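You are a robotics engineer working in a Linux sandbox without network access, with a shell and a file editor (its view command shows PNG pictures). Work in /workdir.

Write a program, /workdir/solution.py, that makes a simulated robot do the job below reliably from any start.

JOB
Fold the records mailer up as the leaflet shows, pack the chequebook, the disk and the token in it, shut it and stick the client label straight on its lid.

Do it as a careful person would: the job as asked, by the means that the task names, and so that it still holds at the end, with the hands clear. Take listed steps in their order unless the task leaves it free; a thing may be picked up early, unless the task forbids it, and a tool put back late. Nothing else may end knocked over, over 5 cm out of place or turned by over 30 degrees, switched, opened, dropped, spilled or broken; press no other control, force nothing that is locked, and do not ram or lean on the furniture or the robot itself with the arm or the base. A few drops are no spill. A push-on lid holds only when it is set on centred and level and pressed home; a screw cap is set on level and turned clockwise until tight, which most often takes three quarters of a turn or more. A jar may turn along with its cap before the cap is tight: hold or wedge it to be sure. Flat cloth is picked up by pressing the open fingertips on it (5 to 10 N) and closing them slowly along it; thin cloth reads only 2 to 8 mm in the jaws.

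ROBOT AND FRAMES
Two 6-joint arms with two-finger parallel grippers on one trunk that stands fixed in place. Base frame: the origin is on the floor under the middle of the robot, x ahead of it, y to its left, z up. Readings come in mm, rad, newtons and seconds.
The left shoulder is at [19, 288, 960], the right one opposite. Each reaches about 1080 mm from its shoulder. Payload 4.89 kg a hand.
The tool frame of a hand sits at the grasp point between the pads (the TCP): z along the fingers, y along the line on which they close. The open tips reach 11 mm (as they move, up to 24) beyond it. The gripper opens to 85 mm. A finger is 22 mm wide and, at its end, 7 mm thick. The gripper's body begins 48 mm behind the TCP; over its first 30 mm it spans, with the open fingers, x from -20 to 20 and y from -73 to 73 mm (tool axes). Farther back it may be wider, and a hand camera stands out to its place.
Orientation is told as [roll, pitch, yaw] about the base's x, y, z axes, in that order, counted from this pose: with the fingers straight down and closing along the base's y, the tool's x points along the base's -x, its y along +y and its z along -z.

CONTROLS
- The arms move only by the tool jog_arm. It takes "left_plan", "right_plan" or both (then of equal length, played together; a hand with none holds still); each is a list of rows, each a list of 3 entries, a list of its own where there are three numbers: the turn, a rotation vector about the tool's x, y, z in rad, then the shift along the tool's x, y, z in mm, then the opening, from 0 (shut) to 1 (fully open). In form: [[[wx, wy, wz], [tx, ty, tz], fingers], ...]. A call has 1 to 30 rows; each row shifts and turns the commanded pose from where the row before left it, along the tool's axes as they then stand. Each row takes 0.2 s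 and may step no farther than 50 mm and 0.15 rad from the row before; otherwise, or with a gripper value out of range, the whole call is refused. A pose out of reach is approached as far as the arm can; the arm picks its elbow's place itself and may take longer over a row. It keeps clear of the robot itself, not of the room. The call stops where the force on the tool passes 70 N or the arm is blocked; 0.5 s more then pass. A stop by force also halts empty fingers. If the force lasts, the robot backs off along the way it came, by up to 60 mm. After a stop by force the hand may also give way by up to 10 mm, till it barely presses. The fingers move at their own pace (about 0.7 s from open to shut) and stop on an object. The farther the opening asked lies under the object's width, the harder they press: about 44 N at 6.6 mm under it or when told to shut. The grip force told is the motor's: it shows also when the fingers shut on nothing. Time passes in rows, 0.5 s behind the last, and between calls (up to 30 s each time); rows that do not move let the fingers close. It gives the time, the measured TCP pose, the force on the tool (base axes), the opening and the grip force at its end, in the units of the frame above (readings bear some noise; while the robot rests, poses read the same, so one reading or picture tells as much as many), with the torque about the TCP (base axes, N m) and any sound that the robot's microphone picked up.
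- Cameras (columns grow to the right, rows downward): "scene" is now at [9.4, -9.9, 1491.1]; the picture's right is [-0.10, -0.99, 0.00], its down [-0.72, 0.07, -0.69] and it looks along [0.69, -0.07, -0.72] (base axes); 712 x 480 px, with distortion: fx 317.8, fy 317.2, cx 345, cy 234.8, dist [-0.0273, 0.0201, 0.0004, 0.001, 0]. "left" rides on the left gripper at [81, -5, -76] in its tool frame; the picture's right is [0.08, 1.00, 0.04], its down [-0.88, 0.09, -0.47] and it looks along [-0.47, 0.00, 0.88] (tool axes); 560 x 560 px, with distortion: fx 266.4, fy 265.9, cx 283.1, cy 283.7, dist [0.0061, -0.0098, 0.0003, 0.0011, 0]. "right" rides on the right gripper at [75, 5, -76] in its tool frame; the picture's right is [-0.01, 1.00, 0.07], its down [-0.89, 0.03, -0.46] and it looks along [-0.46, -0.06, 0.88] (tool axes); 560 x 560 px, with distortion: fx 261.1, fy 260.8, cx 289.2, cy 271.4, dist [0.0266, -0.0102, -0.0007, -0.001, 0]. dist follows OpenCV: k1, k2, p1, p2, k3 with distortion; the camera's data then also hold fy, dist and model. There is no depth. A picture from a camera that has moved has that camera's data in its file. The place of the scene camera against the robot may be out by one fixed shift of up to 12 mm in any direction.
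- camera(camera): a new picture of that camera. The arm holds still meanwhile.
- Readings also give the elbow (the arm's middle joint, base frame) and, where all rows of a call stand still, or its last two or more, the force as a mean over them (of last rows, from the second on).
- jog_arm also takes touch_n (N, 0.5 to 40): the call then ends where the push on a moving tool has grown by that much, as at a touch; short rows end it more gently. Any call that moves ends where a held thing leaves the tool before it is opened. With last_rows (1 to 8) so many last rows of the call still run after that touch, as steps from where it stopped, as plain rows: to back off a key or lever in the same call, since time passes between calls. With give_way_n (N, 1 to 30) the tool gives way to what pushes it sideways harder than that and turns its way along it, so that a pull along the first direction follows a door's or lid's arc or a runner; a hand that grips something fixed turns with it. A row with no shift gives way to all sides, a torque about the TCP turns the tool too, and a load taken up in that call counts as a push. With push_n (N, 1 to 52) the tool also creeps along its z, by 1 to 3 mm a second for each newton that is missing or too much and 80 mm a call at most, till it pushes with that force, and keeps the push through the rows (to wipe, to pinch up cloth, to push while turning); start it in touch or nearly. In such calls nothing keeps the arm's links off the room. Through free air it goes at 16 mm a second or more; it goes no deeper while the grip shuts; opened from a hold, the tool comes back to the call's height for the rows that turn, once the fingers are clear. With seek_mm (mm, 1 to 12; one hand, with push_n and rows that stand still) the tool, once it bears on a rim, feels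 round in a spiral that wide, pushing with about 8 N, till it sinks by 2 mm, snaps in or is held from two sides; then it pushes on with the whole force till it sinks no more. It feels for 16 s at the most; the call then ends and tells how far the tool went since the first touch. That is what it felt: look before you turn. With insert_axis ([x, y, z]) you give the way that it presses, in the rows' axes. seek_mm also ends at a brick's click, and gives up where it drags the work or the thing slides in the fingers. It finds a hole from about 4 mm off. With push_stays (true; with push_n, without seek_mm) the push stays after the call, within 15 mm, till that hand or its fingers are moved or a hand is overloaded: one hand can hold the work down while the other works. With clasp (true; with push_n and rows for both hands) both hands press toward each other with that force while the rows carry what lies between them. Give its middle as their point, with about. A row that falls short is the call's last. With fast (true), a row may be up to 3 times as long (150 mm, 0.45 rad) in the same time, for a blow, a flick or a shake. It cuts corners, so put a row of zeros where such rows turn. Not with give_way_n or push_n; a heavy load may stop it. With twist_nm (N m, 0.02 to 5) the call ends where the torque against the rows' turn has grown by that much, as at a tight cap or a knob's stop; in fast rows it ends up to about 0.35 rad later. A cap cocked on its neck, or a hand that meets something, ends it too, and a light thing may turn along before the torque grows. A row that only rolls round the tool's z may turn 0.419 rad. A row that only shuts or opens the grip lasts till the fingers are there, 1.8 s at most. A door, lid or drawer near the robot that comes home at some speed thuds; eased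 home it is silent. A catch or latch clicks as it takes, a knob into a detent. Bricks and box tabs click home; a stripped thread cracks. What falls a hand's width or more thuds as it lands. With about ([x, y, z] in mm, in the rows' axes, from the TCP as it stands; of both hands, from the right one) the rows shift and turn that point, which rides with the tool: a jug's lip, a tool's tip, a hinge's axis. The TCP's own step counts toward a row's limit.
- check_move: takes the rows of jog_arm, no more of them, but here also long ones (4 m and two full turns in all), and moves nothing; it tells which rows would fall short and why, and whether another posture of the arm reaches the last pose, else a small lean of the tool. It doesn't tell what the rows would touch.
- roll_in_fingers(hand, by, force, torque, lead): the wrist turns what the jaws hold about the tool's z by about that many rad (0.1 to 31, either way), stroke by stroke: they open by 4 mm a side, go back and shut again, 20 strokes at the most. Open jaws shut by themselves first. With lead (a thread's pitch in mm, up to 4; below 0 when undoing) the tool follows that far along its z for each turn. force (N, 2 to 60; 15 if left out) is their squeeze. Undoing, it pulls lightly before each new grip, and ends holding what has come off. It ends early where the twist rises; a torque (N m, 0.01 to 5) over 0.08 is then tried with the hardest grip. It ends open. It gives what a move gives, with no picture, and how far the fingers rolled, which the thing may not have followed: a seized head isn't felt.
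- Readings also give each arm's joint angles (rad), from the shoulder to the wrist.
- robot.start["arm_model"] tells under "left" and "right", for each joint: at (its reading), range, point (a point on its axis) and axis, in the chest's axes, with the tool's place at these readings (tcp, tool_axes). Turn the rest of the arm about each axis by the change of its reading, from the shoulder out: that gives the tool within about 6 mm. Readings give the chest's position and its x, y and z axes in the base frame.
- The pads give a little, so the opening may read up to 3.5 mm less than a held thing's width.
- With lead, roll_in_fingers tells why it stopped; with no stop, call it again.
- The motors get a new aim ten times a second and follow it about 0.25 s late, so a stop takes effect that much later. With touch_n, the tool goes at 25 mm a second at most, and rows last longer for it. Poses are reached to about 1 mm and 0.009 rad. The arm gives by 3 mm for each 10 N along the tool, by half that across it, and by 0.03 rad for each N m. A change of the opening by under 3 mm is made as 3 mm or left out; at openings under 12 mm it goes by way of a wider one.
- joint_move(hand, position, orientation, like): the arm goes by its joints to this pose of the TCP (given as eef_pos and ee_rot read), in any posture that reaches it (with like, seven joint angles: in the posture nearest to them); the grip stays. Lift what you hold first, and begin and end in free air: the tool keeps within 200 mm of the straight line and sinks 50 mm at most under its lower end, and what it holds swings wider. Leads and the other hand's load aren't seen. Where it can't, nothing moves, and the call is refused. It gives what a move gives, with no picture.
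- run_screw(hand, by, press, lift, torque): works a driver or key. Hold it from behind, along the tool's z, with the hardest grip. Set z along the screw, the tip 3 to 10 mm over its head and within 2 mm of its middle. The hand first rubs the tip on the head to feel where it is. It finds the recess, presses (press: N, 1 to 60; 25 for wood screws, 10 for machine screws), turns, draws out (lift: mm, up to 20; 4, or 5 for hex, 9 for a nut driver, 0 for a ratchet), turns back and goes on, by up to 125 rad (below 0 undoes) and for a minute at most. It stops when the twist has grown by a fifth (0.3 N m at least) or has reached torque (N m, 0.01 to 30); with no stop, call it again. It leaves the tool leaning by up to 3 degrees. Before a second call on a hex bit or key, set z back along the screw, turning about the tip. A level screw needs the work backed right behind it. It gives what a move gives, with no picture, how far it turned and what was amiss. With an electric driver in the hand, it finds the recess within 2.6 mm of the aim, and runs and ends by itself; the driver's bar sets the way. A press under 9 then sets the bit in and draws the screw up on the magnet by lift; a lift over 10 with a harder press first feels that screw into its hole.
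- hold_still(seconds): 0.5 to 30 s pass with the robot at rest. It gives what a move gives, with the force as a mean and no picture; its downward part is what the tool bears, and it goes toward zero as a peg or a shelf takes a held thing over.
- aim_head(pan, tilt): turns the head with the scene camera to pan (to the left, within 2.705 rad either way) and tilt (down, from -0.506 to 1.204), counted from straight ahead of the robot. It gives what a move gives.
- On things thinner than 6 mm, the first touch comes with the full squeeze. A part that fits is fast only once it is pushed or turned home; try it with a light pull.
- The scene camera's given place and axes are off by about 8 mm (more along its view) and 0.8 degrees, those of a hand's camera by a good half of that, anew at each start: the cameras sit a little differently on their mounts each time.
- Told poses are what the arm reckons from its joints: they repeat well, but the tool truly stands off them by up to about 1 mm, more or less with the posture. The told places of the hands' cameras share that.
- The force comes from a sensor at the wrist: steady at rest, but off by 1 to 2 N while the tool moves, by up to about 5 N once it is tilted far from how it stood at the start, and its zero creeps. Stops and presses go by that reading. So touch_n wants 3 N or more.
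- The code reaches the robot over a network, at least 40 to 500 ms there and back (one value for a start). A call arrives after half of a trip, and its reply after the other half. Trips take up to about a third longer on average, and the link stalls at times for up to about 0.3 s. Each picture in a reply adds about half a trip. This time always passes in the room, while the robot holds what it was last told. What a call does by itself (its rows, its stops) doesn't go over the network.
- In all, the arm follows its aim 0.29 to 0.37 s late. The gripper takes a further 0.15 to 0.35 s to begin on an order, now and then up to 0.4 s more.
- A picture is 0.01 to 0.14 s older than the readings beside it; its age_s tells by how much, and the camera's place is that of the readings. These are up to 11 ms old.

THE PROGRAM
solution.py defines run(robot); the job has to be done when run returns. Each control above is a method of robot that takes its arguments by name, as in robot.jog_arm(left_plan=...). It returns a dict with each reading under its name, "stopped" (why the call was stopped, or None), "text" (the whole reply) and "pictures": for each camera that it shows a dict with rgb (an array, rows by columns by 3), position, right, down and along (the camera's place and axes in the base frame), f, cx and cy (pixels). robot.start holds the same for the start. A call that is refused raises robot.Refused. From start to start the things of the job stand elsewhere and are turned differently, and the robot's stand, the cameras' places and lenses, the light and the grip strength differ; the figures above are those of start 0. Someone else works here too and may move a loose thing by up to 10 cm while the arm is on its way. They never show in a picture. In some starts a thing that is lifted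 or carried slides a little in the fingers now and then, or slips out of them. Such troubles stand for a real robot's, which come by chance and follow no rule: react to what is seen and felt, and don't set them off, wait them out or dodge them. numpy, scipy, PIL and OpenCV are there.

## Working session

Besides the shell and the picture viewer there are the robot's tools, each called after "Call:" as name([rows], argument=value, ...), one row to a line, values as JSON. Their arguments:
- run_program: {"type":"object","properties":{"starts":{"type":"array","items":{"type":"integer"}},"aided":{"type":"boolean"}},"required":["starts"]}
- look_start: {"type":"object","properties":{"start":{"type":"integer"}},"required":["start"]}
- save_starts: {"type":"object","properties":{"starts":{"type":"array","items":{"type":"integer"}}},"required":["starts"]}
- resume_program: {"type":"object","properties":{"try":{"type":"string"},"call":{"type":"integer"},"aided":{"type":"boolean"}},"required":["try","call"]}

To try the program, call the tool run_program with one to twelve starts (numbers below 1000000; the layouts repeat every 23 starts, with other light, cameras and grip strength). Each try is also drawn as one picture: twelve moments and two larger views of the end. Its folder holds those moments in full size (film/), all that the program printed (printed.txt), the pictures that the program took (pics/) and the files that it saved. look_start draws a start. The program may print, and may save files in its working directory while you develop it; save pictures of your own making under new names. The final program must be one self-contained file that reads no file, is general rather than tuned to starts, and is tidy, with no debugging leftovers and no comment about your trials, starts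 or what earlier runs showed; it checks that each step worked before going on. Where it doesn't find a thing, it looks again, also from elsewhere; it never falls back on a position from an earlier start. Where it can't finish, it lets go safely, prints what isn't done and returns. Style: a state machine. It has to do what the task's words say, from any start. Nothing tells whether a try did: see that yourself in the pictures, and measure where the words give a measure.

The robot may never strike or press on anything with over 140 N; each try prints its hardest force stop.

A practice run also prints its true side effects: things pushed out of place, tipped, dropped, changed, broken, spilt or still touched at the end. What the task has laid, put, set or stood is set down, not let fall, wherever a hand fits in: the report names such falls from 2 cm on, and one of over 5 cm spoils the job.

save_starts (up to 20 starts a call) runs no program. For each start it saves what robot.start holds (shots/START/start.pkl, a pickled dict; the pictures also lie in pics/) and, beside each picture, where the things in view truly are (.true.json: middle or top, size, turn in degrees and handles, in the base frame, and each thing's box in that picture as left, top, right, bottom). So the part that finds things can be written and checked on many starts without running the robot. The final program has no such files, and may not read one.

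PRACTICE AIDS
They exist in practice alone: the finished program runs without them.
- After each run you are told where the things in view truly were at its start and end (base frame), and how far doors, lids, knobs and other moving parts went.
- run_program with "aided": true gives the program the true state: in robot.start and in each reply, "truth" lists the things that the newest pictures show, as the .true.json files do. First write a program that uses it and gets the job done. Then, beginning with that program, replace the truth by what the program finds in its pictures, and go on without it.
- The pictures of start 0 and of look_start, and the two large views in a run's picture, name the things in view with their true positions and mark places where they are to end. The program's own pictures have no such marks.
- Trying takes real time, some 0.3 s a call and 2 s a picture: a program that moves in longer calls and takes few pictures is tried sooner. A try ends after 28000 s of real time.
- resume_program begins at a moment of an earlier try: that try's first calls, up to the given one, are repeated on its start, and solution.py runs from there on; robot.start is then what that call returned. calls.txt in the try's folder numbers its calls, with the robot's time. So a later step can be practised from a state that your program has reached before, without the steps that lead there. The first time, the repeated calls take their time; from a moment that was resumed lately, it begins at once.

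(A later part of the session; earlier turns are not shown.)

View /workdir/tmp/sheet0.png

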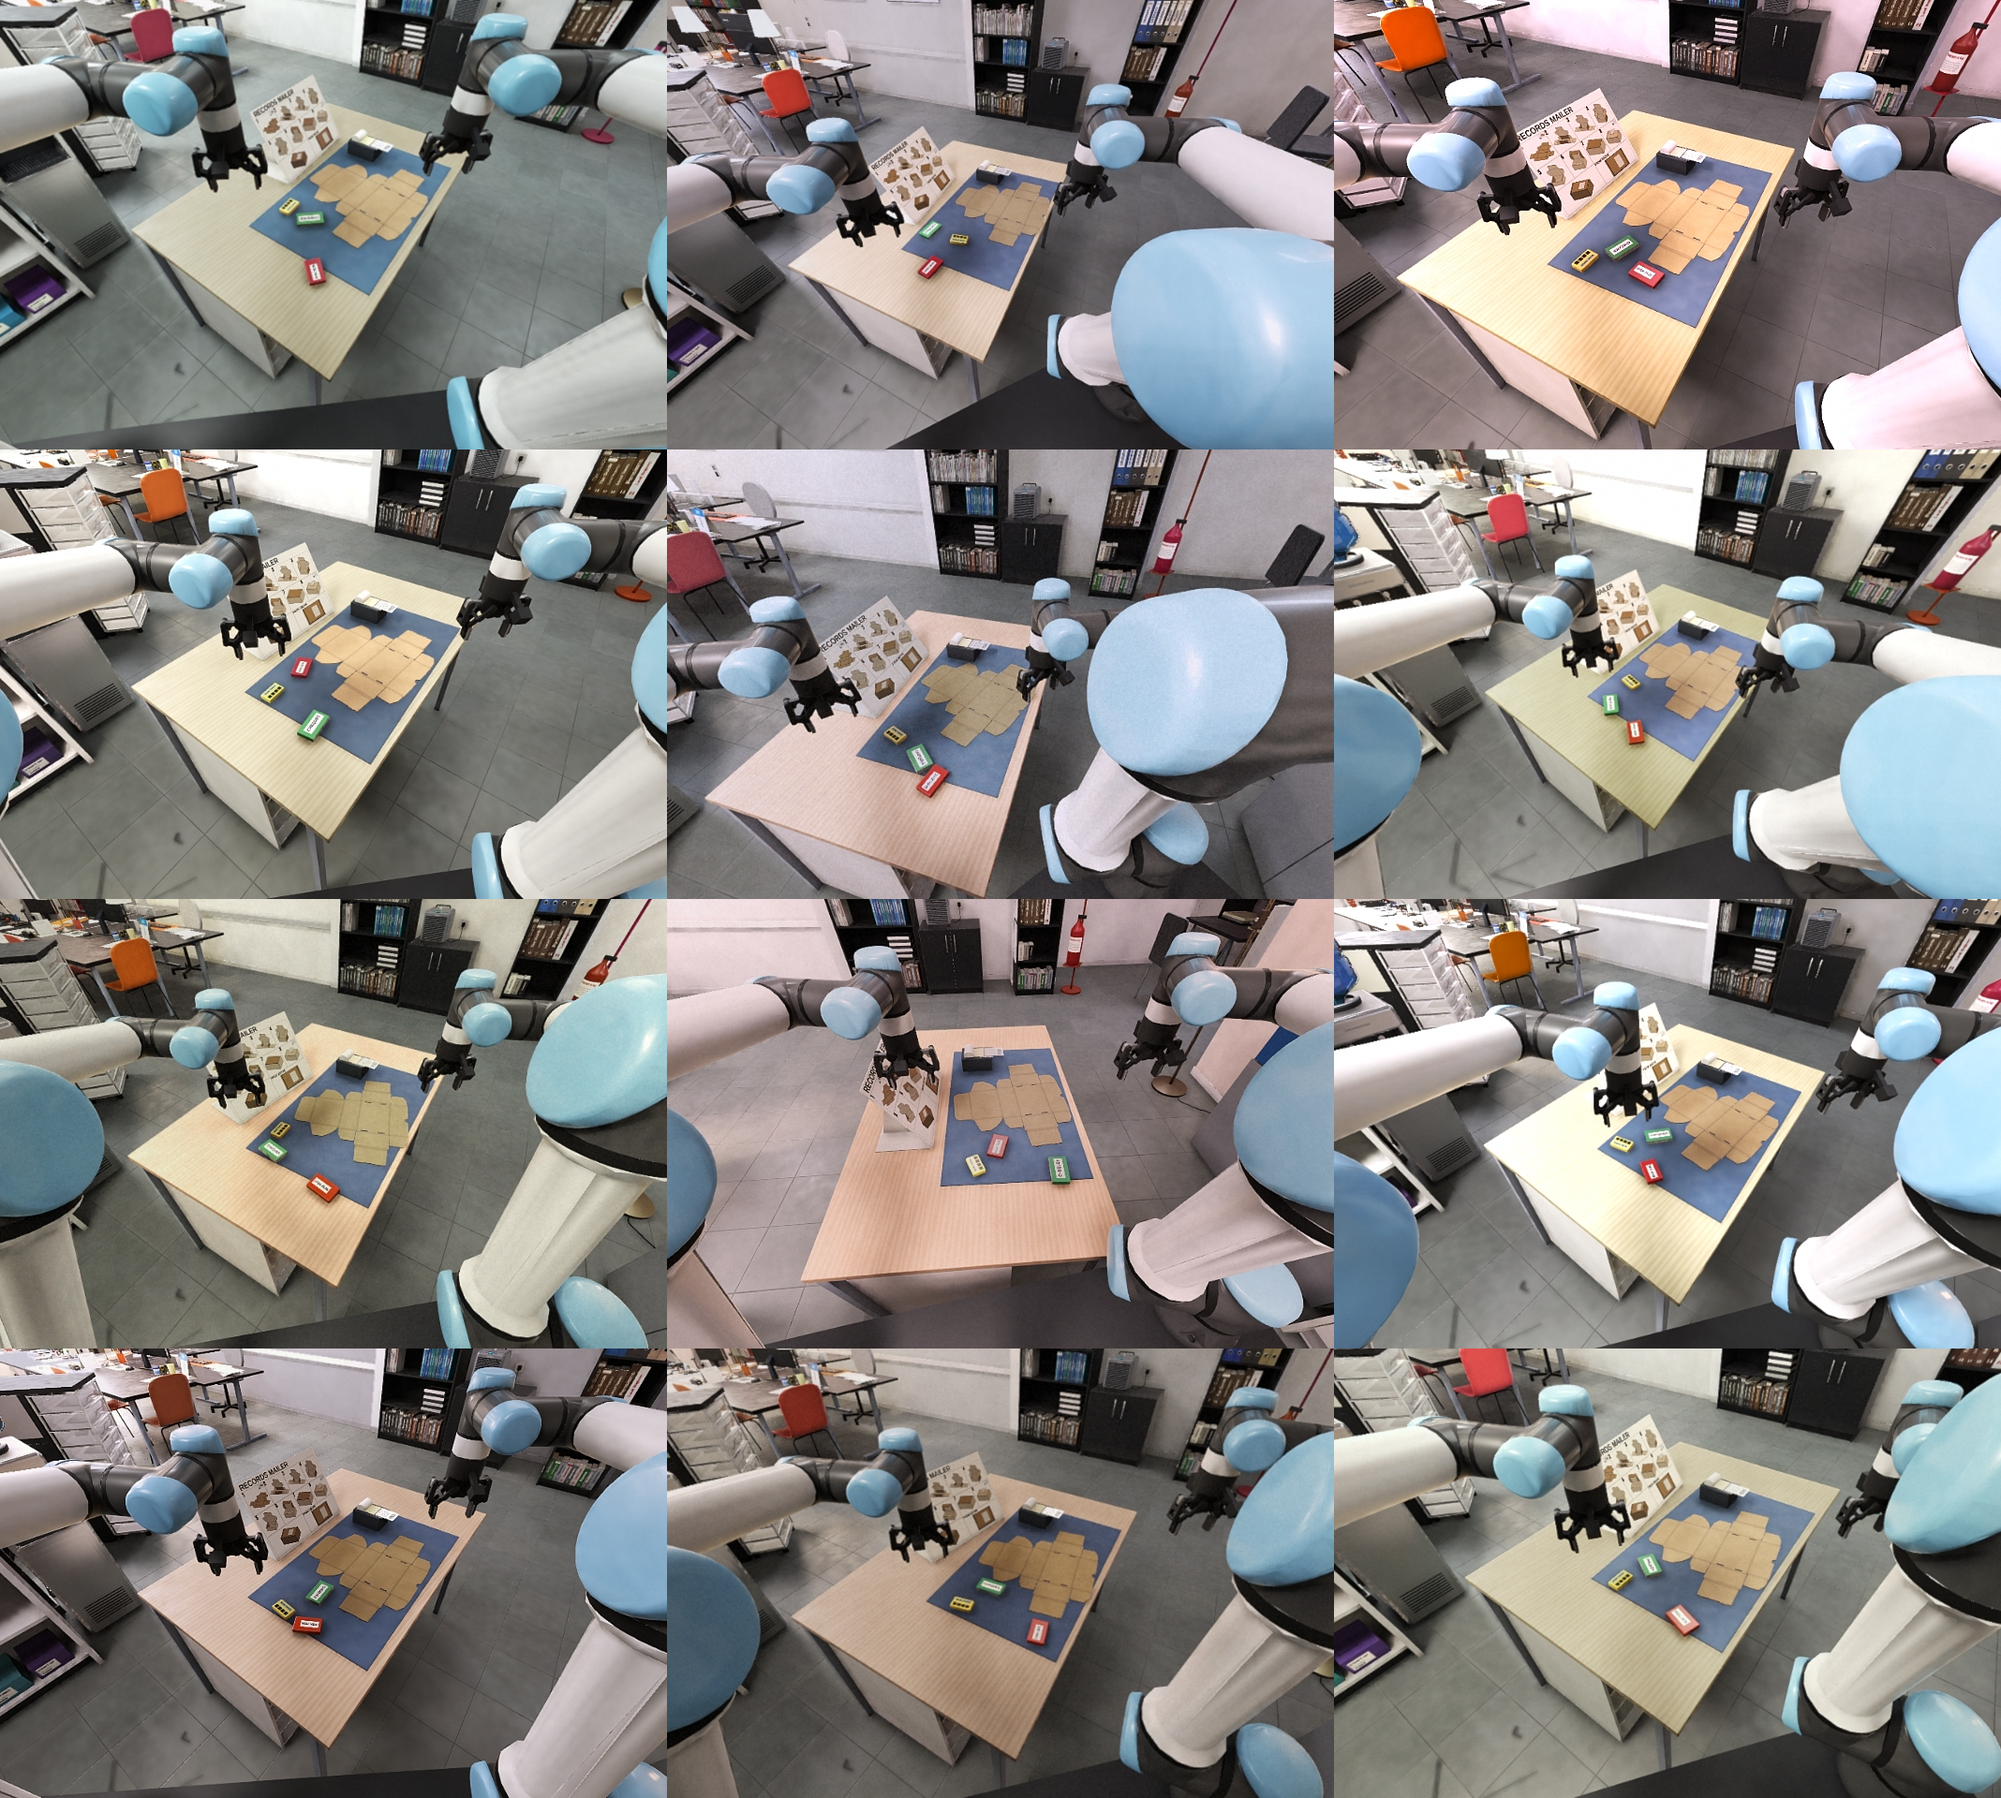

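View /workdir/tmp/sheet1.png

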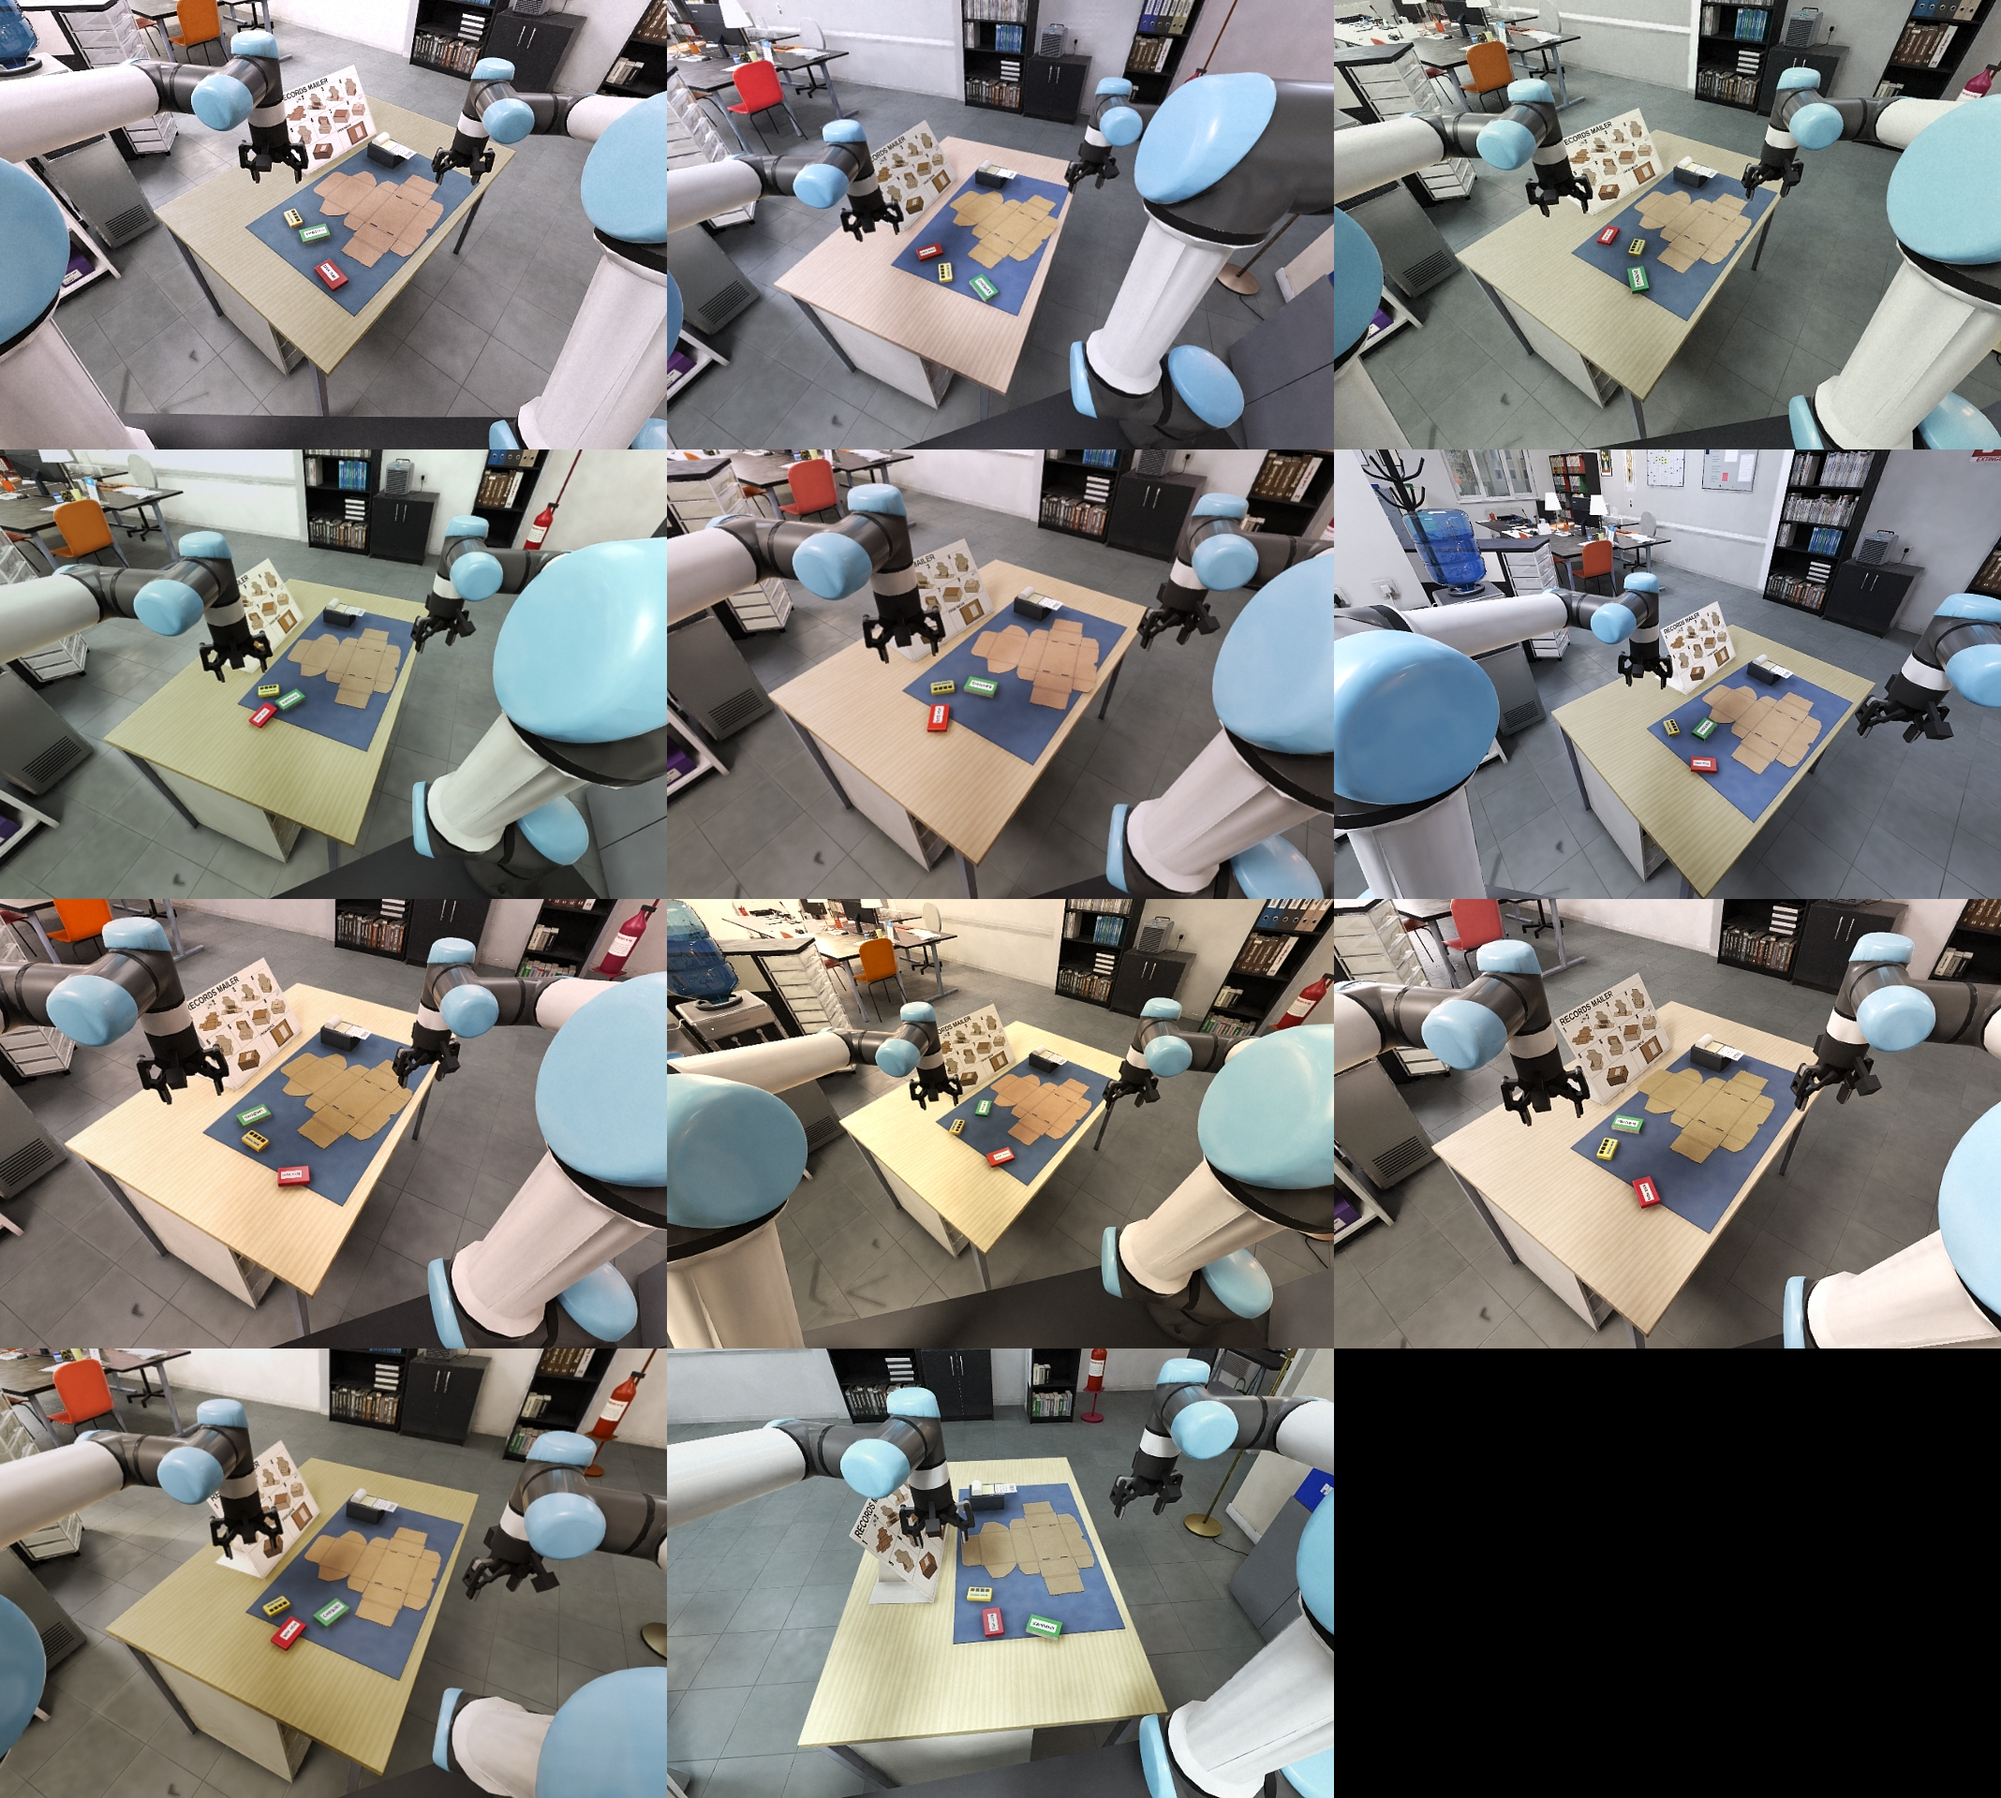

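```bash
cd /workdir && python3 -c "
import json,glob,pickle
import numpy as np
acc={}
for i in range(23):
    d={}
    for c in ['scene','left','right']:
        for t in json.load(open(f'shots/{i}/pics/000_{c}.true.json'))['things']:
            d[t['name']]=t
    m=d['records mailer']; c=np.array(m['centre']); 
    a=np.radians(m['yaw'])
    R=np.array([[np.cos(a),-np.sin(a),0],[np.sin(a),np.cos(a),0],[0,0,1]])
    for n,t in d.items():
        if 'moves' in t:
            acc.setdefault(n,[]).append(np.r_[R.T@(np.array(t['centre'])-c),R.T@(np.array(t['pivot'])-c),R.T@np.array(t['axis']),R.T@(np.array(t['handles'][0])-c) if 'handles' in t else np.zeros(3),t['now'],t['shut_open']])
    s=pickle.load(open(f'shots/{i}/start.pkl','rb'))
    print(i,s['left_eef_pos'],s['right_eef_pos'],s['left_ee_rot'],s['right_ee_rot'],s['head pan, tilt'],s['chest position'], np.round(R.T@(np.array(d['client label']['centre'])-c)))
np.set_printoptions(precision=1,suppress=True,linewidth=200)
for n,v in acc.items(): print(n,len(v),np.mean(v,0), np.std(v,0).max().round(1))
"
```

```text
0 [545.0, 129.4, 1068.2] [545.3, -351.9, 1079.9] [-0.002, 0.001, 0.003] [-0.002, -0.002, -0.002] [-0.103, 0.806] [0.0, 0.0, 960.2] [235. 163.  69.]
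1 [558.8, 39.2, 1022.9] [418.9, -479.7, 1061.4] [0.0, -0.002, -0.003] [0.0, 0.0, 0.001] [-0.419, 0.763] [-0.0, -0.0, 960.1] [190. 150.  69.]
2 [600.5, 160.6, 1000.2] [475.9, -414.7, 1006.4] [-0.001, -0.002, 0.0] [0.0, 0.0, 0.0] [-0.232, 0.749] [-0.2, 0.1, 960.2] [238. 155.  69.]
3 [589.1, 96.1, 1030.3] [561.9, -426.0, 1053.0] [0.0, 0.0, 0.002] [0.0, -0.002, 0.0] [-0.124, 0.752] [0.1, 0.1, 960.1] [229. 161.  69.]
4 [646.6, 2.9, 981.2] [458.4, -483.7, 969.2] [0.0, 0.0, 0.0] [0.0, 0.0, 0.0] [-0.578, 0.691] [-0.1, -0.1, 960.0] [201. 194.  69.]
5 [597.2, -18.0, 992.6] [430.0, -440.6, 978.1] [0.0, 0.0, 0.001] [0.0, -0.002, 0.0] [-0.246, 0.784] [-0.3, -0.1, 960.1] [248. 134.  69.]
6 [678.4, 121.5, 976.4] [627.0, -441.4, 1005.8] [0.0, 0.0, -0.002] [0.0, 0.0, 0.0] [-0.15, 0.777] [0.1, -0.1, 960.1] [273.  53.  69.]
7 [605.1, 103.2, 1050.2] [508.8, -463.5, 1061.0] [0.0, 0.0, 0.0] [0.0, 0.0, 0.0] [-0.182, 0.801] [0.0, 0.1, 959.9] [255. 113.  69.]
8 [558.3, -48.9, 1018.9] [471.7, -553.1, 1040.8] [0.0, 0.0, 0.0] [0.0, 0.0, 0.0] [-0.218, 0.771] [-0.0, 0.1, 960.0] [226. 162.  69.]
9 [526.5, 191.5, 1029.4] [651.5, -330.8, 1081.3] [-0.002, 0.0, 0.0] [0.0, 0.0, 0.0] [-0.044, 0.775] [-0.1, -0.1, 960.0] [247. 126.  70.]
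10 [643.9, 63.8, 1006.0] [534.9, -583.3, 1074.4] [0.0, 0.0, 0.002] [0.0, 0.0, 0.002] [-0.215, 0.754] [0.0, -0.2, 960.1] [263.  98.  69.]
11 [559.9, 5.9, 1031.6] [478.5, -589.8, 1011.0] [0.002, 0.002, -0.002] [0.0, -0.002, 0.0] [-0.25, 0.799] [-0.0, -0.1, 959.9] [265.  89.  69.]
12 [595.0, 153.6, 1037.3] [677.2, -299.1, 969.1] [-0.001, -0.002, 0.0] [0.0, 0.0, 0.0] [0.01, 0.813] [0.1, -0.0, 959.9] [253. 116.  69.]
13 [615.3, 84.7, 970.4] [598.6, -525.9, 1011.3] [0.0, 0.0, 0.0] [0.0, 0.0, 0.0] [-0.302, 0.766] [-0.0, 0.2, 960.0] [206. 198.  70.]
14 [623.1, 156.5, 1026.7] [613.4, -369.2, 1022.8] [0.0, -0.002, 0.0] [0.0, -0.002, 0.0] [-0.143, 0.764] [-0.0, 0.1, 960.1] [236. 152.  69.]
15 [560.6, -16.5, 1028.8] [493.0, -495.0, 1027.2] [0.0, -0.002, -0.002] [0.0, 0.0, 0.0] [-0.37, 0.757] [-0.1, 0.0, 960.1] [253. 109.  70.]
16 [559.8, 10.0, 1074.1] [496.3, -536.2, 1047.6] [0.002, 0.0, 0.0] [0.0, 0.0, 0.0] [-0.239, 0.73] [0.0, 0.1, 960.0] [230.  79.  69.]
17 [611.3, 140.1, 1035.9] [470.6, -407.6, 1068.1] [0.0, -0.002, 0.0] [0.0, 0.0, 0.0] [0.143, 0.632] [0.0, 0.1, 960.1] [256. 113.  69.]
18 [555.0, 78.6, 1061.2] [536.5, -408.6, 1000.9] [0.0, 0.0, 0.0] [0.0, 0.0, 0.0] [-0.286, 0.773] [-0.0, -0.1, 959.8] [221. 179.  69.]
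19 [642.6, 72.8, 968.8] [511.1, -461.8, 989.4] [0.0, 0.0, 0.0] [0.002, 0.001, 0.0] [-0.19, 0.771] [-0.1, 0.1, 960.0] [239. 141.  69.]
20 [558.0, 51.8, 1046.3] [475.7, -467.2, 1040.6] [0.002, 0.0, 0.002] [-0.001, 0.0, 0.002] [-0.243, 0.77] [-0.1, 0.0, 960.1] [215.  94.  69.]
21 [625.8, -34.2, 1008.3] [369.5, -476.2, 999.4] [0.0, 0.0, 0.0] [0.0, -0.002, 0.002] [-0.297, 0.773] [0.1, 0.1, 960.1] [251. 121.  69.]
22 [558.1, 55.6, 1026.7] [553.2, -388.5, 1050.1] [0.0, 0.0, 0.002] [-0.002, 0.0, 0.002] [-0.166, 0.794] [-0.1, -0.0, 959.9] [251. 119.  69.]
records mailer left front ear 23 [-114.   -92.     0.   -87.5  -94.1    0.     0.     1.     0.  -134.6  -88.1    0.     0.    90.     0. ] 0.7
records mailer front wall 22 [ -0.2 -93.1   0.   -0.  -59.    0.   -1.    0.    0.    0.    0.    0.    0.   90.    0. ] 0.8
records mailer left wall top 22 [-163.3    0.2    0.  -159.8    0.2    0.     0.     1.     0.     0.     0.     0.     0.    90.     0. ] 0.9
records mailer left outer wall 22 [-125.5    0.2    0.   -90.8    0.2    0.     0.     1.     0.     0.     0.     0.     0.    90.     0. ] 0.8
records mailer left inner wall 23 [-200.6    0.2    0.  -166.7    0.1    0.     0.     1.     0.  -226.9    0.3    0.     0.    90.     0. ] 1.1
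records mailer right front ear 14 [113.7 -92.1   0.   87.3 -94.3   0.   -0.   -1.    0.  134.4 -88.2   0.    0.   90.    0. ] 0.9
records mailer left lid wing 12 [-105.   185.6    0.   -79.3  183.9    0.     0.     1.     0.  -131.2  197.2    0.     0.    90.     0. ] 1.1
records mailer left back ear 16 [-113.9   92.3    0.   -87.4   94.3    0.     0.     1.     0.  -134.2   88.3    0.     0.    90.     0. ] 0.8
records mailer right outer wall 8 [125.3  -0.2   0.   90.8  -0.1   0.   -0.   -1.    0.    0.    0.    0.    0.   90.    0. ] 0.9
records mailer back wall 7 [ 0.1 93.8  0.   0.2 59.3  0.   1.  -0.   0.   0.   0.   0.   0.  90.   0. ] 0.6
records mailer tuck flap 3 [ -0.4 273.7   0.   -0.3 242.8   0.    1.    0.    0.   -0.5 297.2   0.    0.   90.    0. ] 2.2
records mailer lid 2 [  0.1 185.6   0.    0.1 128.1   0.    1.    0.    0.    0.    0.    0.    0.   90.    0. ] 1.4
records mailer right wall top 2 [163.7   0.1   0.  160.1   0.    0.   -0.   -1.    0.    0.    0.    0.    0.   90.    0. ] 0.5
records mailer right inner wall 1 [201.6   0.3   0.  167.8   0.2   0.    0.   -1.    0.  226.9   0.2   0.    0.   90.    0. ] 0.0
```

```bash
mkdir -p /workdir/dev && cd /workdir && cat > dev/lib0.py <<'EOF'
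import json
import numpy as np
import cv2
from scipy.spatial.transform import Rotation as Rot

np.set_printoptions(precision=1, suppress=True, linewidth=200)
DOWN = np.diag([-1.0, 1.0, -1.0])

def unit(v):
    v = np.asarray(v, float)
    return v / np.linalg.norm(v)

def pose(R, p):
    T = np.eye(4); T[:3, :3] = R; T[:3, 3] = p
    return T

def rotv(v):
    return Rot.from_rotvec(np.asarray(v, float)).as_matrix()

def rz(deg): return rotv([0, 0, np.radians(deg)])
def rx(deg): return rotv([np.radians(deg), 0, 0])
def ry(deg): return rotv([0, np.radians(deg), 0])

def axes(z, x):
    z = unit(z); x = np.asarray(x, float); x = unit(x - z * (x @ z))
    return np.column_stack([x, np.cross(z, x), z])

def blend(A, B, s):
    w = Rot.from_matrix(A[:3, :3].T @ B[:3, :3]).as_rotvec()
    return pose(A[:3, :3] @ rotv(w * s), A[:3, 3] + s * (B[:3, 3] - A[:3, 3]))

def apart(A, B):
    return np.linalg.norm(A[:3, 3] - B[:3, 3]), Rot.from_matrix(A[:3, :3].T @ B[:3, :3]).magnitude()

class Bot:
    def __init__(s, robot):
        s.r = robot; s.last = robot.start
        s.grip = {h: min(1.0, robot.start[h + '_finger_gap'] / 85) for h in ('left', 'right')}
    def T(s, h):
        return pose(Rot.from_euler('xyz', s.last[h + '_ee_rot']).as_matrix() @ DOWN, s.last[h + '_eef_pos'])
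    def rows(s, A, B, g, mm=45, rad=0.14):
        d, a = apart(A, B)
        n = max(1, int(np.ceil(max(d / mm, a / rad))))
        out = []; P = A
        for i in range(1, n + 1):
            Q = blend(A, B, i / n); D = np.linalg.inv(P) @ Q
            out.append([Rot.from_matrix(D[:3, :3]).as_rotvec().tolist(), D[:3, 3].tolist(), g]); P = Q
        return out
    def go(s, h, B, g=None, mm=45, rad=0.14, **kw):
        if g is not None: s.grip[h] = g
        rows = s.rows(s.T(h), B, s.grip[h], mm, rad)
        for i in range(0, len(rows), 30):
            s.last = s.r.jog_arm(**{h + '_plan': rows[i:i + 30]}, **kw)
            if s.last['stopped']: break
        print(h, 'go', B[:3, 3], 'err', np.round(apart(s.T(h), B), 3).tolist(), s.last['stopped'], s.last[h + '_contact_force'], s.last[h + '_joint angles'], list(s.last.get('pictures', {})))
        return s.last
    def cam_in_tool(s, h):
        p = s.r.start['pictures'][h]
        T0 = pose(Rot.from_euler('xyz', s.r.start[h + '_ee_rot']).as_matrix() @ DOWN, s.r.start[h + '_eef_pos'])
        return np.linalg.inv(T0) @ pose(np.column_stack([p['right'], p['down'], p['along']]), p['position'])
    def view(s, h, eye, at, down):
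        z = unit(np.array(at, float) - eye); y = np.array(down, float); y = unit(y - z * (y @ z))
        C = pose(np.column_stack([np.cross(y, z), y, z]), eye)
        T = C @ np.linalg.inv(s.cam_in_tool(h))
        T[:3, :3] = Rot.from_matrix(T[:3, :3]).as_matrix()
        return T
EOF
cat > dev/e1.py <<'EOF'
def run(robot):
    b = Bot(robot)
    M = pose(rz(-46), [799, -316, 737])
    P = lambda *p: (M @ np.r_[p, 1])[:3]
    V = lambda *v: M[:3, :3] @ np.array(v, float)
    r = b.go('right', b.view('right', P(0, 70, 330), P(0, 70, 0), V(1, 0, 0)))
    print(r['text']); print([k for k in r])
    r = robot.camera(camera='right'); print(r['text']); print([k for k in r]); print(json.dumps(r.get('truth')))
    b.go('right', b.view('right', P(-120, 0, 190), P(-120, 0, 0), V(1, 0, 0)))
    robot.camera(camera='right')
    b.go('right', b.view('right', P(0, -60, 190), P(0, -60, 0), V(1, 0, 0)))
    robot.camera(camera='right')
    b.go('right', b.view('right', P(0, 200, 190), P(0, 200, 0), V(1, 0, 0)))
    robot.camera(camera='right')
    L = np.array([1095, 45, 865.]); n = np.array([0.643, 0.766, 0]); u = np.array([0.766, -0.643, 0])
    b.go('right', b.view('right', L - 260 * n + [0, 0, 140], L + [0, 0, -30], [0, 0, 1]))
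    robot.camera(camera='right')
    b.go('right', b.view('right', L - 200 * n + [0, 0, 110] - 100 * u, L + [0, 0, 0] - 100 * u, [0, 0, 1]))
    robot.camera(camera='right')
    b.go('right', b.view('right', L - 200 * n + [0, 0, 110] + 100 * u, L + [0, 0, 0] + 100 * u, [0, 0, 1]))
    robot.camera(camera='right')
    D = np.array([1080, -372, 807.])
    b.go('right', b.view('right', D - 130 * n + [0, 0, 150], D, [0, 0, 1]))
    robot.camera(camera='right')
    b.go('right', b.view('right', D - 180 * u + 30 * n + [0, 0, 60], D + 30 * n, [0, 0, 1]))
    robot.camera(camera='right')
    robot.camera(camera='left')
    robot.camera(camera='scene')
EOF
cat dev/lib0.py dev/e1.py > solution.py; pip list 2>/dev/null
```

```text
(no output)
```

Call:
run_program(starts=[0], aided=true)

```text
start 0: the program ran to its end; ended at 24 s after 20 calls; force stops 0; side effects: none; picture: runs/004_start0/film.png
truly, at the start (base frame, mm): records mailer middle [799.0, -316.0, 738.0], turned -46.0 degrees; chequebook middle [737.0, -42.0, 744.0], turned 91.0 degrees; records mailer inside top [802.0, -313.0, 740.0], turned -46.0 degrees; disk middle [522.0, -40.0, 743.0], turned 8.0 degrees; token middle [807.0, 28.0, 745.0], turned 142.0 degrees; client label middle [1080.0, -372.0, 807.0], turned -40.0 degrees; records mailer left front ear middle [654.0, -298.0, 738.0], turned to -0.0 degrees (shut 90.0, open 0.0); records mailer front wall middle [733.0, -380.0, 738.0], turned to 0.0 degrees (shut 90.0, open 0.0); records mailer left wall top middle [686.0, -198.0, 738.0], turned to -0.0 degrees (shut 90.0, open 0.0); records mailer left outer wall middle [712.0, -225.0, 738.0], turned to -0.0 degrees (shut 90.0, open 0.0); records mailer left inner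 wall middle [660.0, -172.0, 738.0], turned to -0.0 degrees (shut 90.0, open 0.0); records mailer right front ear middle [813.0, -461.0, 738.0], turned to -0.0 degrees (shut 90.0, open 0.0)
truly, at the end (base frame, mm): records mailer middle [799.0, -316.0, 738.0], turned -46.0 degrees; chequebook middle [737.0, -42.0, 744.0], turned 91.0 degrees; records mailer inside top [802.0, -313.0, 740.0], turned -46.0 degrees; disk middle [522.0, -40.0, 743.0], turned 8.0 degrees; token middle [807.0, 28.0, 745.0], turned 142.0 degrees; client label middle [1080.0, -372.0, 807.0], turned -40.0 degrees; label dispenser middle [1127.0, -316.0, 784.0], turned -40.0 degrees; records mailer right lid wing middle [1006.0, -262.0, 738.0], turned to 0.0 degrees (shut 90.0, open 0.0); records mailer right back ear middle [945.0, -333.0, 738.0], turned to 0.0 degrees (shut 90.0, open 0.0); records mailer lid middle [933.0, -187.0, 738.0], turned to -0.0 degrees (shut 90.0, open 0.0); records mailer tuck flap middle [996.0, -125.0, 738.0], turned to -0.0 degrees (shut 90.0, open 0.0); records mailer back wall middle [867.0, -250.0, 738.0], turned to -0.0 degrees (shut 90.0, open 0.0); records mailer right wall top middle [913.0, -433.0, 738.0], turned to -0.0 degrees (shut 90.0, open 0.0); records mailer right outer wall middle [887.0, -406.0, 738.0], turned to 0.0 degrees (shut 90.0, open 0.0); records mailer right inner wall middle [939.0, -460.0, 738.0], turned to -0.0 degrees (shut 90.0, open 0.0); blue desk pad middle [864.0, -247.0, 735.0], turned -40.0 degrees
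truly, parts that move: records mailer left front ear turns from 90 (shut) to 0 (open) degrees: -0 at the start, -0 to -0 on the way, -0 at the end; records mailer front wall turns from 90 (shut) to 0 (open) degrees: 0 at the start, 0 to 0 on the way, 0 at the end; records mailer left wall top turns from 90 (shut) to 0 (open) degrees: -0 at the start, -0 to -0 on the way, -0 at the end; records mailer left outer wall turns from 90 (shut) to 0 (open) degrees: -0 at the start, -0 to -0 on the way, -0 at the end; records mailer left inner wall turns from 90 (shut) to 0 (open) degrees: -0 at the start, -0 to -0 on the way, -0 at the end; records mailer right front ear turns from 90 (shut) to 0 (open) degrees: -0 at the start, -0 to -0 on the way, -0 at the end; records mailer back wall turns from 90 (shut) to 0 (open) degrees: -0 at the start, -0 to -0 on the way, -0 at the end; records mailer right back ear turns from 90 (shut) to 0 (open) degrees: 0 at the start, 0 to 0 on the way, 0 at the end
7, 0.0], "pivot": [928.0, -313.0, 738.0], "now": 0.0, "shut_open": [90.0, 0.0]}, {"name": "records mailer right outer wall", "centre": [887.0, -406.0, 738.0], "moves": "turns", "axis": [-0.72, -0.7, 0.0], "pivot": [863.0, -381.0, 738.0], "now": 0.0, "shut_open": [90.0, 0.0]}, {"name": "records mailer lid", "centre": [933.0, -187.0, 738.0], "moves": "turns", "axis": [0.7, -0.72, 0.0], "pivot": [891.0, -227.0, 738.0], "now": -0.0, "shut_open": [90.0, 0.0]}, {"name": "records mailer right lid wing", "centre": [1006.0, -262.0, 738.0], "handles": [[1033.0, -273.0, 738.0]], "moves": "turns", "axis": [-0.72, -0.7, 0.0], "pivot": [987.0, -245.0, 738.0], "now": 0.0, "shut_open": [90.0, 0.0]}, {"name": "records mailer left back ear", "centre": [786.0, -170.0, 738.0], "handles": [[769.0, -158.0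, 738.0]], "moves": "turns", "axis": [0.72, 0.7, 0.0], "pivot": [806.0, -187.0, 738.0], "now": 0.0, "shut_open": [90.0, 0.0]}, {"name": "records mailer right wall top", "centre": [913.0, -433.0, 738.0], "moves": "turns", "axis": [-0.72, -0.7, 0.0], "pivot": [911.0, -430.0, 738.0], "now": -0.0, "shut_open": [90.0, 0.0]}, {"name": "records mailer front wall", "centre": [733.0, -380.0, 738.0], "moves": "turns", "axis": [-0.7, 0.72, 0.0], "pivot": [757.0, -357.0, 738.0], "now": 0.0, "shut_open": [90.0, 0.0]}, {"name": "records mailer left outer wall", "centre": [712.0, -225.0, 738.0], "moves": "turns", "axis": [0.72, 0.7, 0.0], "pivot": [736.0, -250.0, 738.0], "now": -0.0, "shut_open": [90.0, 0.0]}]
right go [ 736.3 -252.1  825.9] err [0.976, 0.003] None [0.9, 0.5, 0.0] [-0.079, 0.773, 0.0, 1.306, 1.751, 1.206, 0.674] []
right go [ 776.5 -380.1  825.9] err [0.892, 0.003] None [1.1, 1.1, 0.6] [-0.237, 0.864, 0.0, 1.126, 1.606, 1.26, 0.515] []
right go [ 963.5 -199.5  825.9] err [80.411, 0.003] None [0.3, 0.9, 0.1] [-0.066, 1.412, 0.0, 0.047, 1.134, 1.203, 0.686] []
right go [993.5 -77.  975.2] err [10.335, 0.064] None [-1.5, -0.4, -0.8] [0.12, 1.326, 0.0, 0.021, 1.677, 1.199, -0.648] []
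right go [956.8  34.8 953. ] err [1.183, 0.005] None [-1.1, -0.7, -0.8] [0.243, 1.227, 0.0, 0.326, 2.007, 1.183, -0.559] []
right go [1110.   -93.8  953. ] err [170.31, 0.006] None [-1.6, -0.8, -0.8] [0.216, 1.349, 0.0, 0.079, 1.88, 1.173, -0.586] []
right go [1054.4 -403.7  900.6] err [267.982, 0.226] None [-1.5, -0.1, -0.2] [0.059, 1.361, 0.0, 0.021, 1.665, 1.203, -0.777] []
right go [1041.8 -301.7  864. ] err [0.522, 0.004] None [-0.9, -1.9, 1.7] [0.093, 1.257, 0.0, 0.606, 2.499, 2.033, 0.604] []
```

```bash
cd /workdir && ls runs/004_start0 runs/004_start0/pics; cut -c1-600 runs/004_start0/printed.txt | head -70; cat runs/004_start0/calls.txt | cut -c1-200
```

```text
runs/004_start0:
calls.txt
film
film.png
pics
printed.txt
solution.py

runs/004_start0/pics:
000_left.json
000_left.png
000_right.json
000_right.png
000_scene.json
000_scene.png
002_right.json
002_right.png
004_right.json
004_right.png
007_right.json
007_right.png
009_right.json
009_right.png
012_right.json
012_right.png
014_right.json
014_right.png
016_right.json
016_right.png
019_right.json
019_right.png
021_right.json
021_right.png
022_left.json
022_left.png
023_scene.json
023_scene.png
right go [ 870.  -289.8  965.9] err [1.103, 0.004] None [0.3, 0.9, -0.3] [-0.108, 1.169, 0.0, 0.18, 1.004, 1.218, 0.646] []
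time_s: 2.6
left_eef_pos: [545.1, 129.3, 1068.1]
left_ee_rot: [-0.002, 0.001, 0.003]
left_contact_force: [0.7, 0.3, 0.1]
left_moment: [-0.05, 0.1, 0.01]
left_finger_gap: 85.2
left_gripper_force: 0.0
left_joint angles: [0.3, 0.15, 0.0, 1.6, 1.749, 1.569, 0.302]
left_elbow: [119.1, 395.1, 1379.9]
right_eef_pos: [870.1, -289.7, 964.8]
right_ee_rot: [0.063, 0.485, -0.801]
right_contact_force: [0.3, 0.9, -0.3]
right_moment: [-0.09, 0.03, 0.06]
right_finger_gap: 85.2
right_gripper_force: 0.0
right_joint angles: [-0.108, 1.169, 0.0, 0.18, 1.004, 1.218, 0.646]
right_elbow: [450.0, -456.0, 1126.0]
right joints allow a turn about the tool's z of: [2.269, -3.665]
chest position: [0.1, -0.1, 960.2]
chest axes: [[1.0, 0.0001, -0.0001], [-0.0001, 1.0, 0.0001], [0.0001, -0.0001, 1.0]]
head pan, tilt: [-0.103, 0.806]
['stopped', 'text', 'time_s', 'left_eef_pos', 'left_ee_rot', 'left_contact_force', 'left_moment', 'left_finger_gap', 'left_gripper_force', 'left_joint angles', 'left_elbow', 'right_eef_pos', 'right_ee_rot', 'right_contact_force', 'right_moment', 'right_finger_gap', 'right_gripper_force', 'right_joint angles', 'right_elbow', "right joints allow a turn about the tool's z of", 'chest position', 'chest axes', 'head pan, tilt', 'truth', 'pictures']
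taken
['stopped', 'text', 'taken', 'truth', 'pictures']
[{"name": "records mailer", "centre": [799.0, -316.0, 738.0], "size": [181.0, 118.0, 3.0], "yaw": -46.0, "tilt": 0, "foot_top_z": [737.0, 740.0]}, {"name": "chequebook", "centre": [737.0, -42.0, 744.0], "size": [92.0, 53.0, 15.0], "yaw": 91.0, "tilt": 0, "foot_top_z": [737.0, 752.0]}, {"name": "records mailer inside", "top": [802.0, -313.0, 740.0], "size": [137.0, 91.0], "yaw": -46.0}, {"name": "disk", "centre": [522.0, -40.0, 743.0], "size": [82.0, 50.0, 15.0], "yaw": 8.0, "tilt": 3, "foot_top_z": [733.0, 753.0]}, {"name": "token", "centre": [807.0, 28.0, 745.0], "size": [70.0, 42.0, 16.0], "
right go [ 736.3 -252.1  825.9] err [0.976, 0.003] None [0.9, 0.5, 0.0] [-0.079, 0.773, 0.0, 1.306, 1.751, 1.206, 0.674] []
right go [ 776.5 -380.1  825.9] err [0.892, 0.003] None [1.1, 1.1, 0.6] [-0.237, 0.864, 0.0, 1.126, 1.606, 1.26, 0.515] []
right go [ 963.5 -199.5  825.9] err [80.411, 0.003] None [0.3, 0.9, 0.1] [-0.066, 1.412, 0.0, 0.047, 1.134, 1.203, 0.686] []
right go [993.5 -77.  975.2] err [10.335, 0.064] None [-1.5, -0.4, -0.8] [0.12, 1.326, 0.0, 0.021, 1.677, 1.199, -0.648] []
right go [956.8  34.8 953. ] err [1.183, 0.005] None [-1.1, -0.7, -0.8] [0.243, 1.227, 0.0, 0.326, 2.007, 1.183, -0.559] []
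right go [1110.   -93.8  953. ] err [170.31, 0.006] None [-1.6, -0.8, -0.8] [0.216, 1.349, 0.0, 0.079, 1.88, 1.173, -0.586] []
right go [1054.4 -403.7  900.6] err [267.982, 0.226] None [-1.5, -0.1, -0.2] [0.059, 1.361, 0.0, 0.021, 1.665, 1.203, -0.777] []
right go [1041.8 -301.7  864. ] err [0.522, 0.004] None [-0.9, -1.9, 1.7] [0.093, 1.257, 0.0, 0.606, 2.499, 2.033, 0.604] []
1 2.6 s jog_arm
2 2.8 s camera
3 4.8 s jog_arm
4 5.0 s camera
5 6.6 s jog_arm
6 6.8 s camera
7 9.0 s jog_arm
8 9.2 s camera
9 12.9 s jog_arm
10 13.2 s camera
11 14.8 s jog_arm
12 15.0 s camera
13 16.1 s jog_arm
14 16.3 s camera
15 19.0 s jog_arm
16 19.2 s camera
17 23.5 s jog_arm
18 23.7 s camera
19 24.0 s camera
20 24.3 s camera
```

View /workdir/runs/004_start0/film.png

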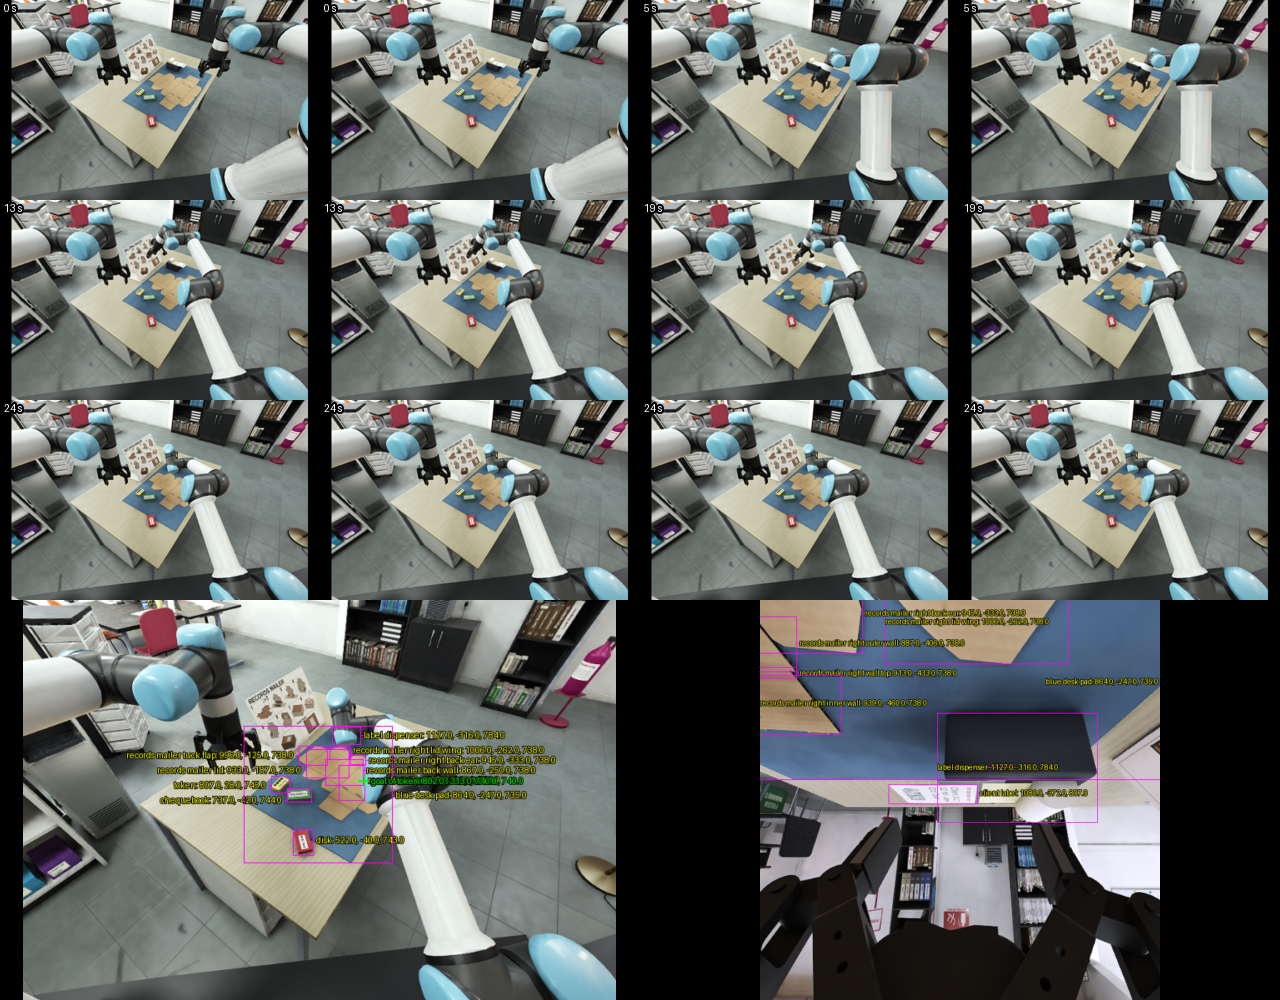

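```bash
cd /workdir && cat > dev/sheet.py <<'EOF'
import sys
from PIL import Image, ImageDraw
# usage: sheet.py out cols scale rot files...
out, cols, scale, rot = sys.argv[1], int(sys.argv[2]), float(sys.argv[3]), int(sys.argv[4])
fs = sys.argv[5:]
ims = [Image.open(f).convert('RGB').rotate(rot) for f in fs]
ims = [i.resize((int(i.width*scale), int(i.height*scale)), Image.LANCZOS) for i in ims]
w = max(i.width for i in ims); h = max(i.height for i in ims)
W = Image.new('RGB', (w*cols, h*((len(ims)+cols-1)//cols)))
for k, (i, f) in enumerate(zip(ims, fs)):
    d = ImageDraw.Draw(i); n = f.split('/')[-1][:-4]; d.rectangle([0, 0, 7*len(n), 12], fill='black'); d.text((1, 0), n, fill='yellow')
    W.paste(i, (w*(k % cols), h*(k//cols)))
W.save(out)
EOF
P=runs/004_start0/pics; python3 dev/sheet.py tmp/a.png 2 1.8 180 $P/014_right.png $P/016_right.png; python3 dev/sheet.py tmp/b.png 2 1.4 0 $P/002_right.png $P/004_right.png $P/007_right.png $P/009_right.png
```

```text
(no output)
```

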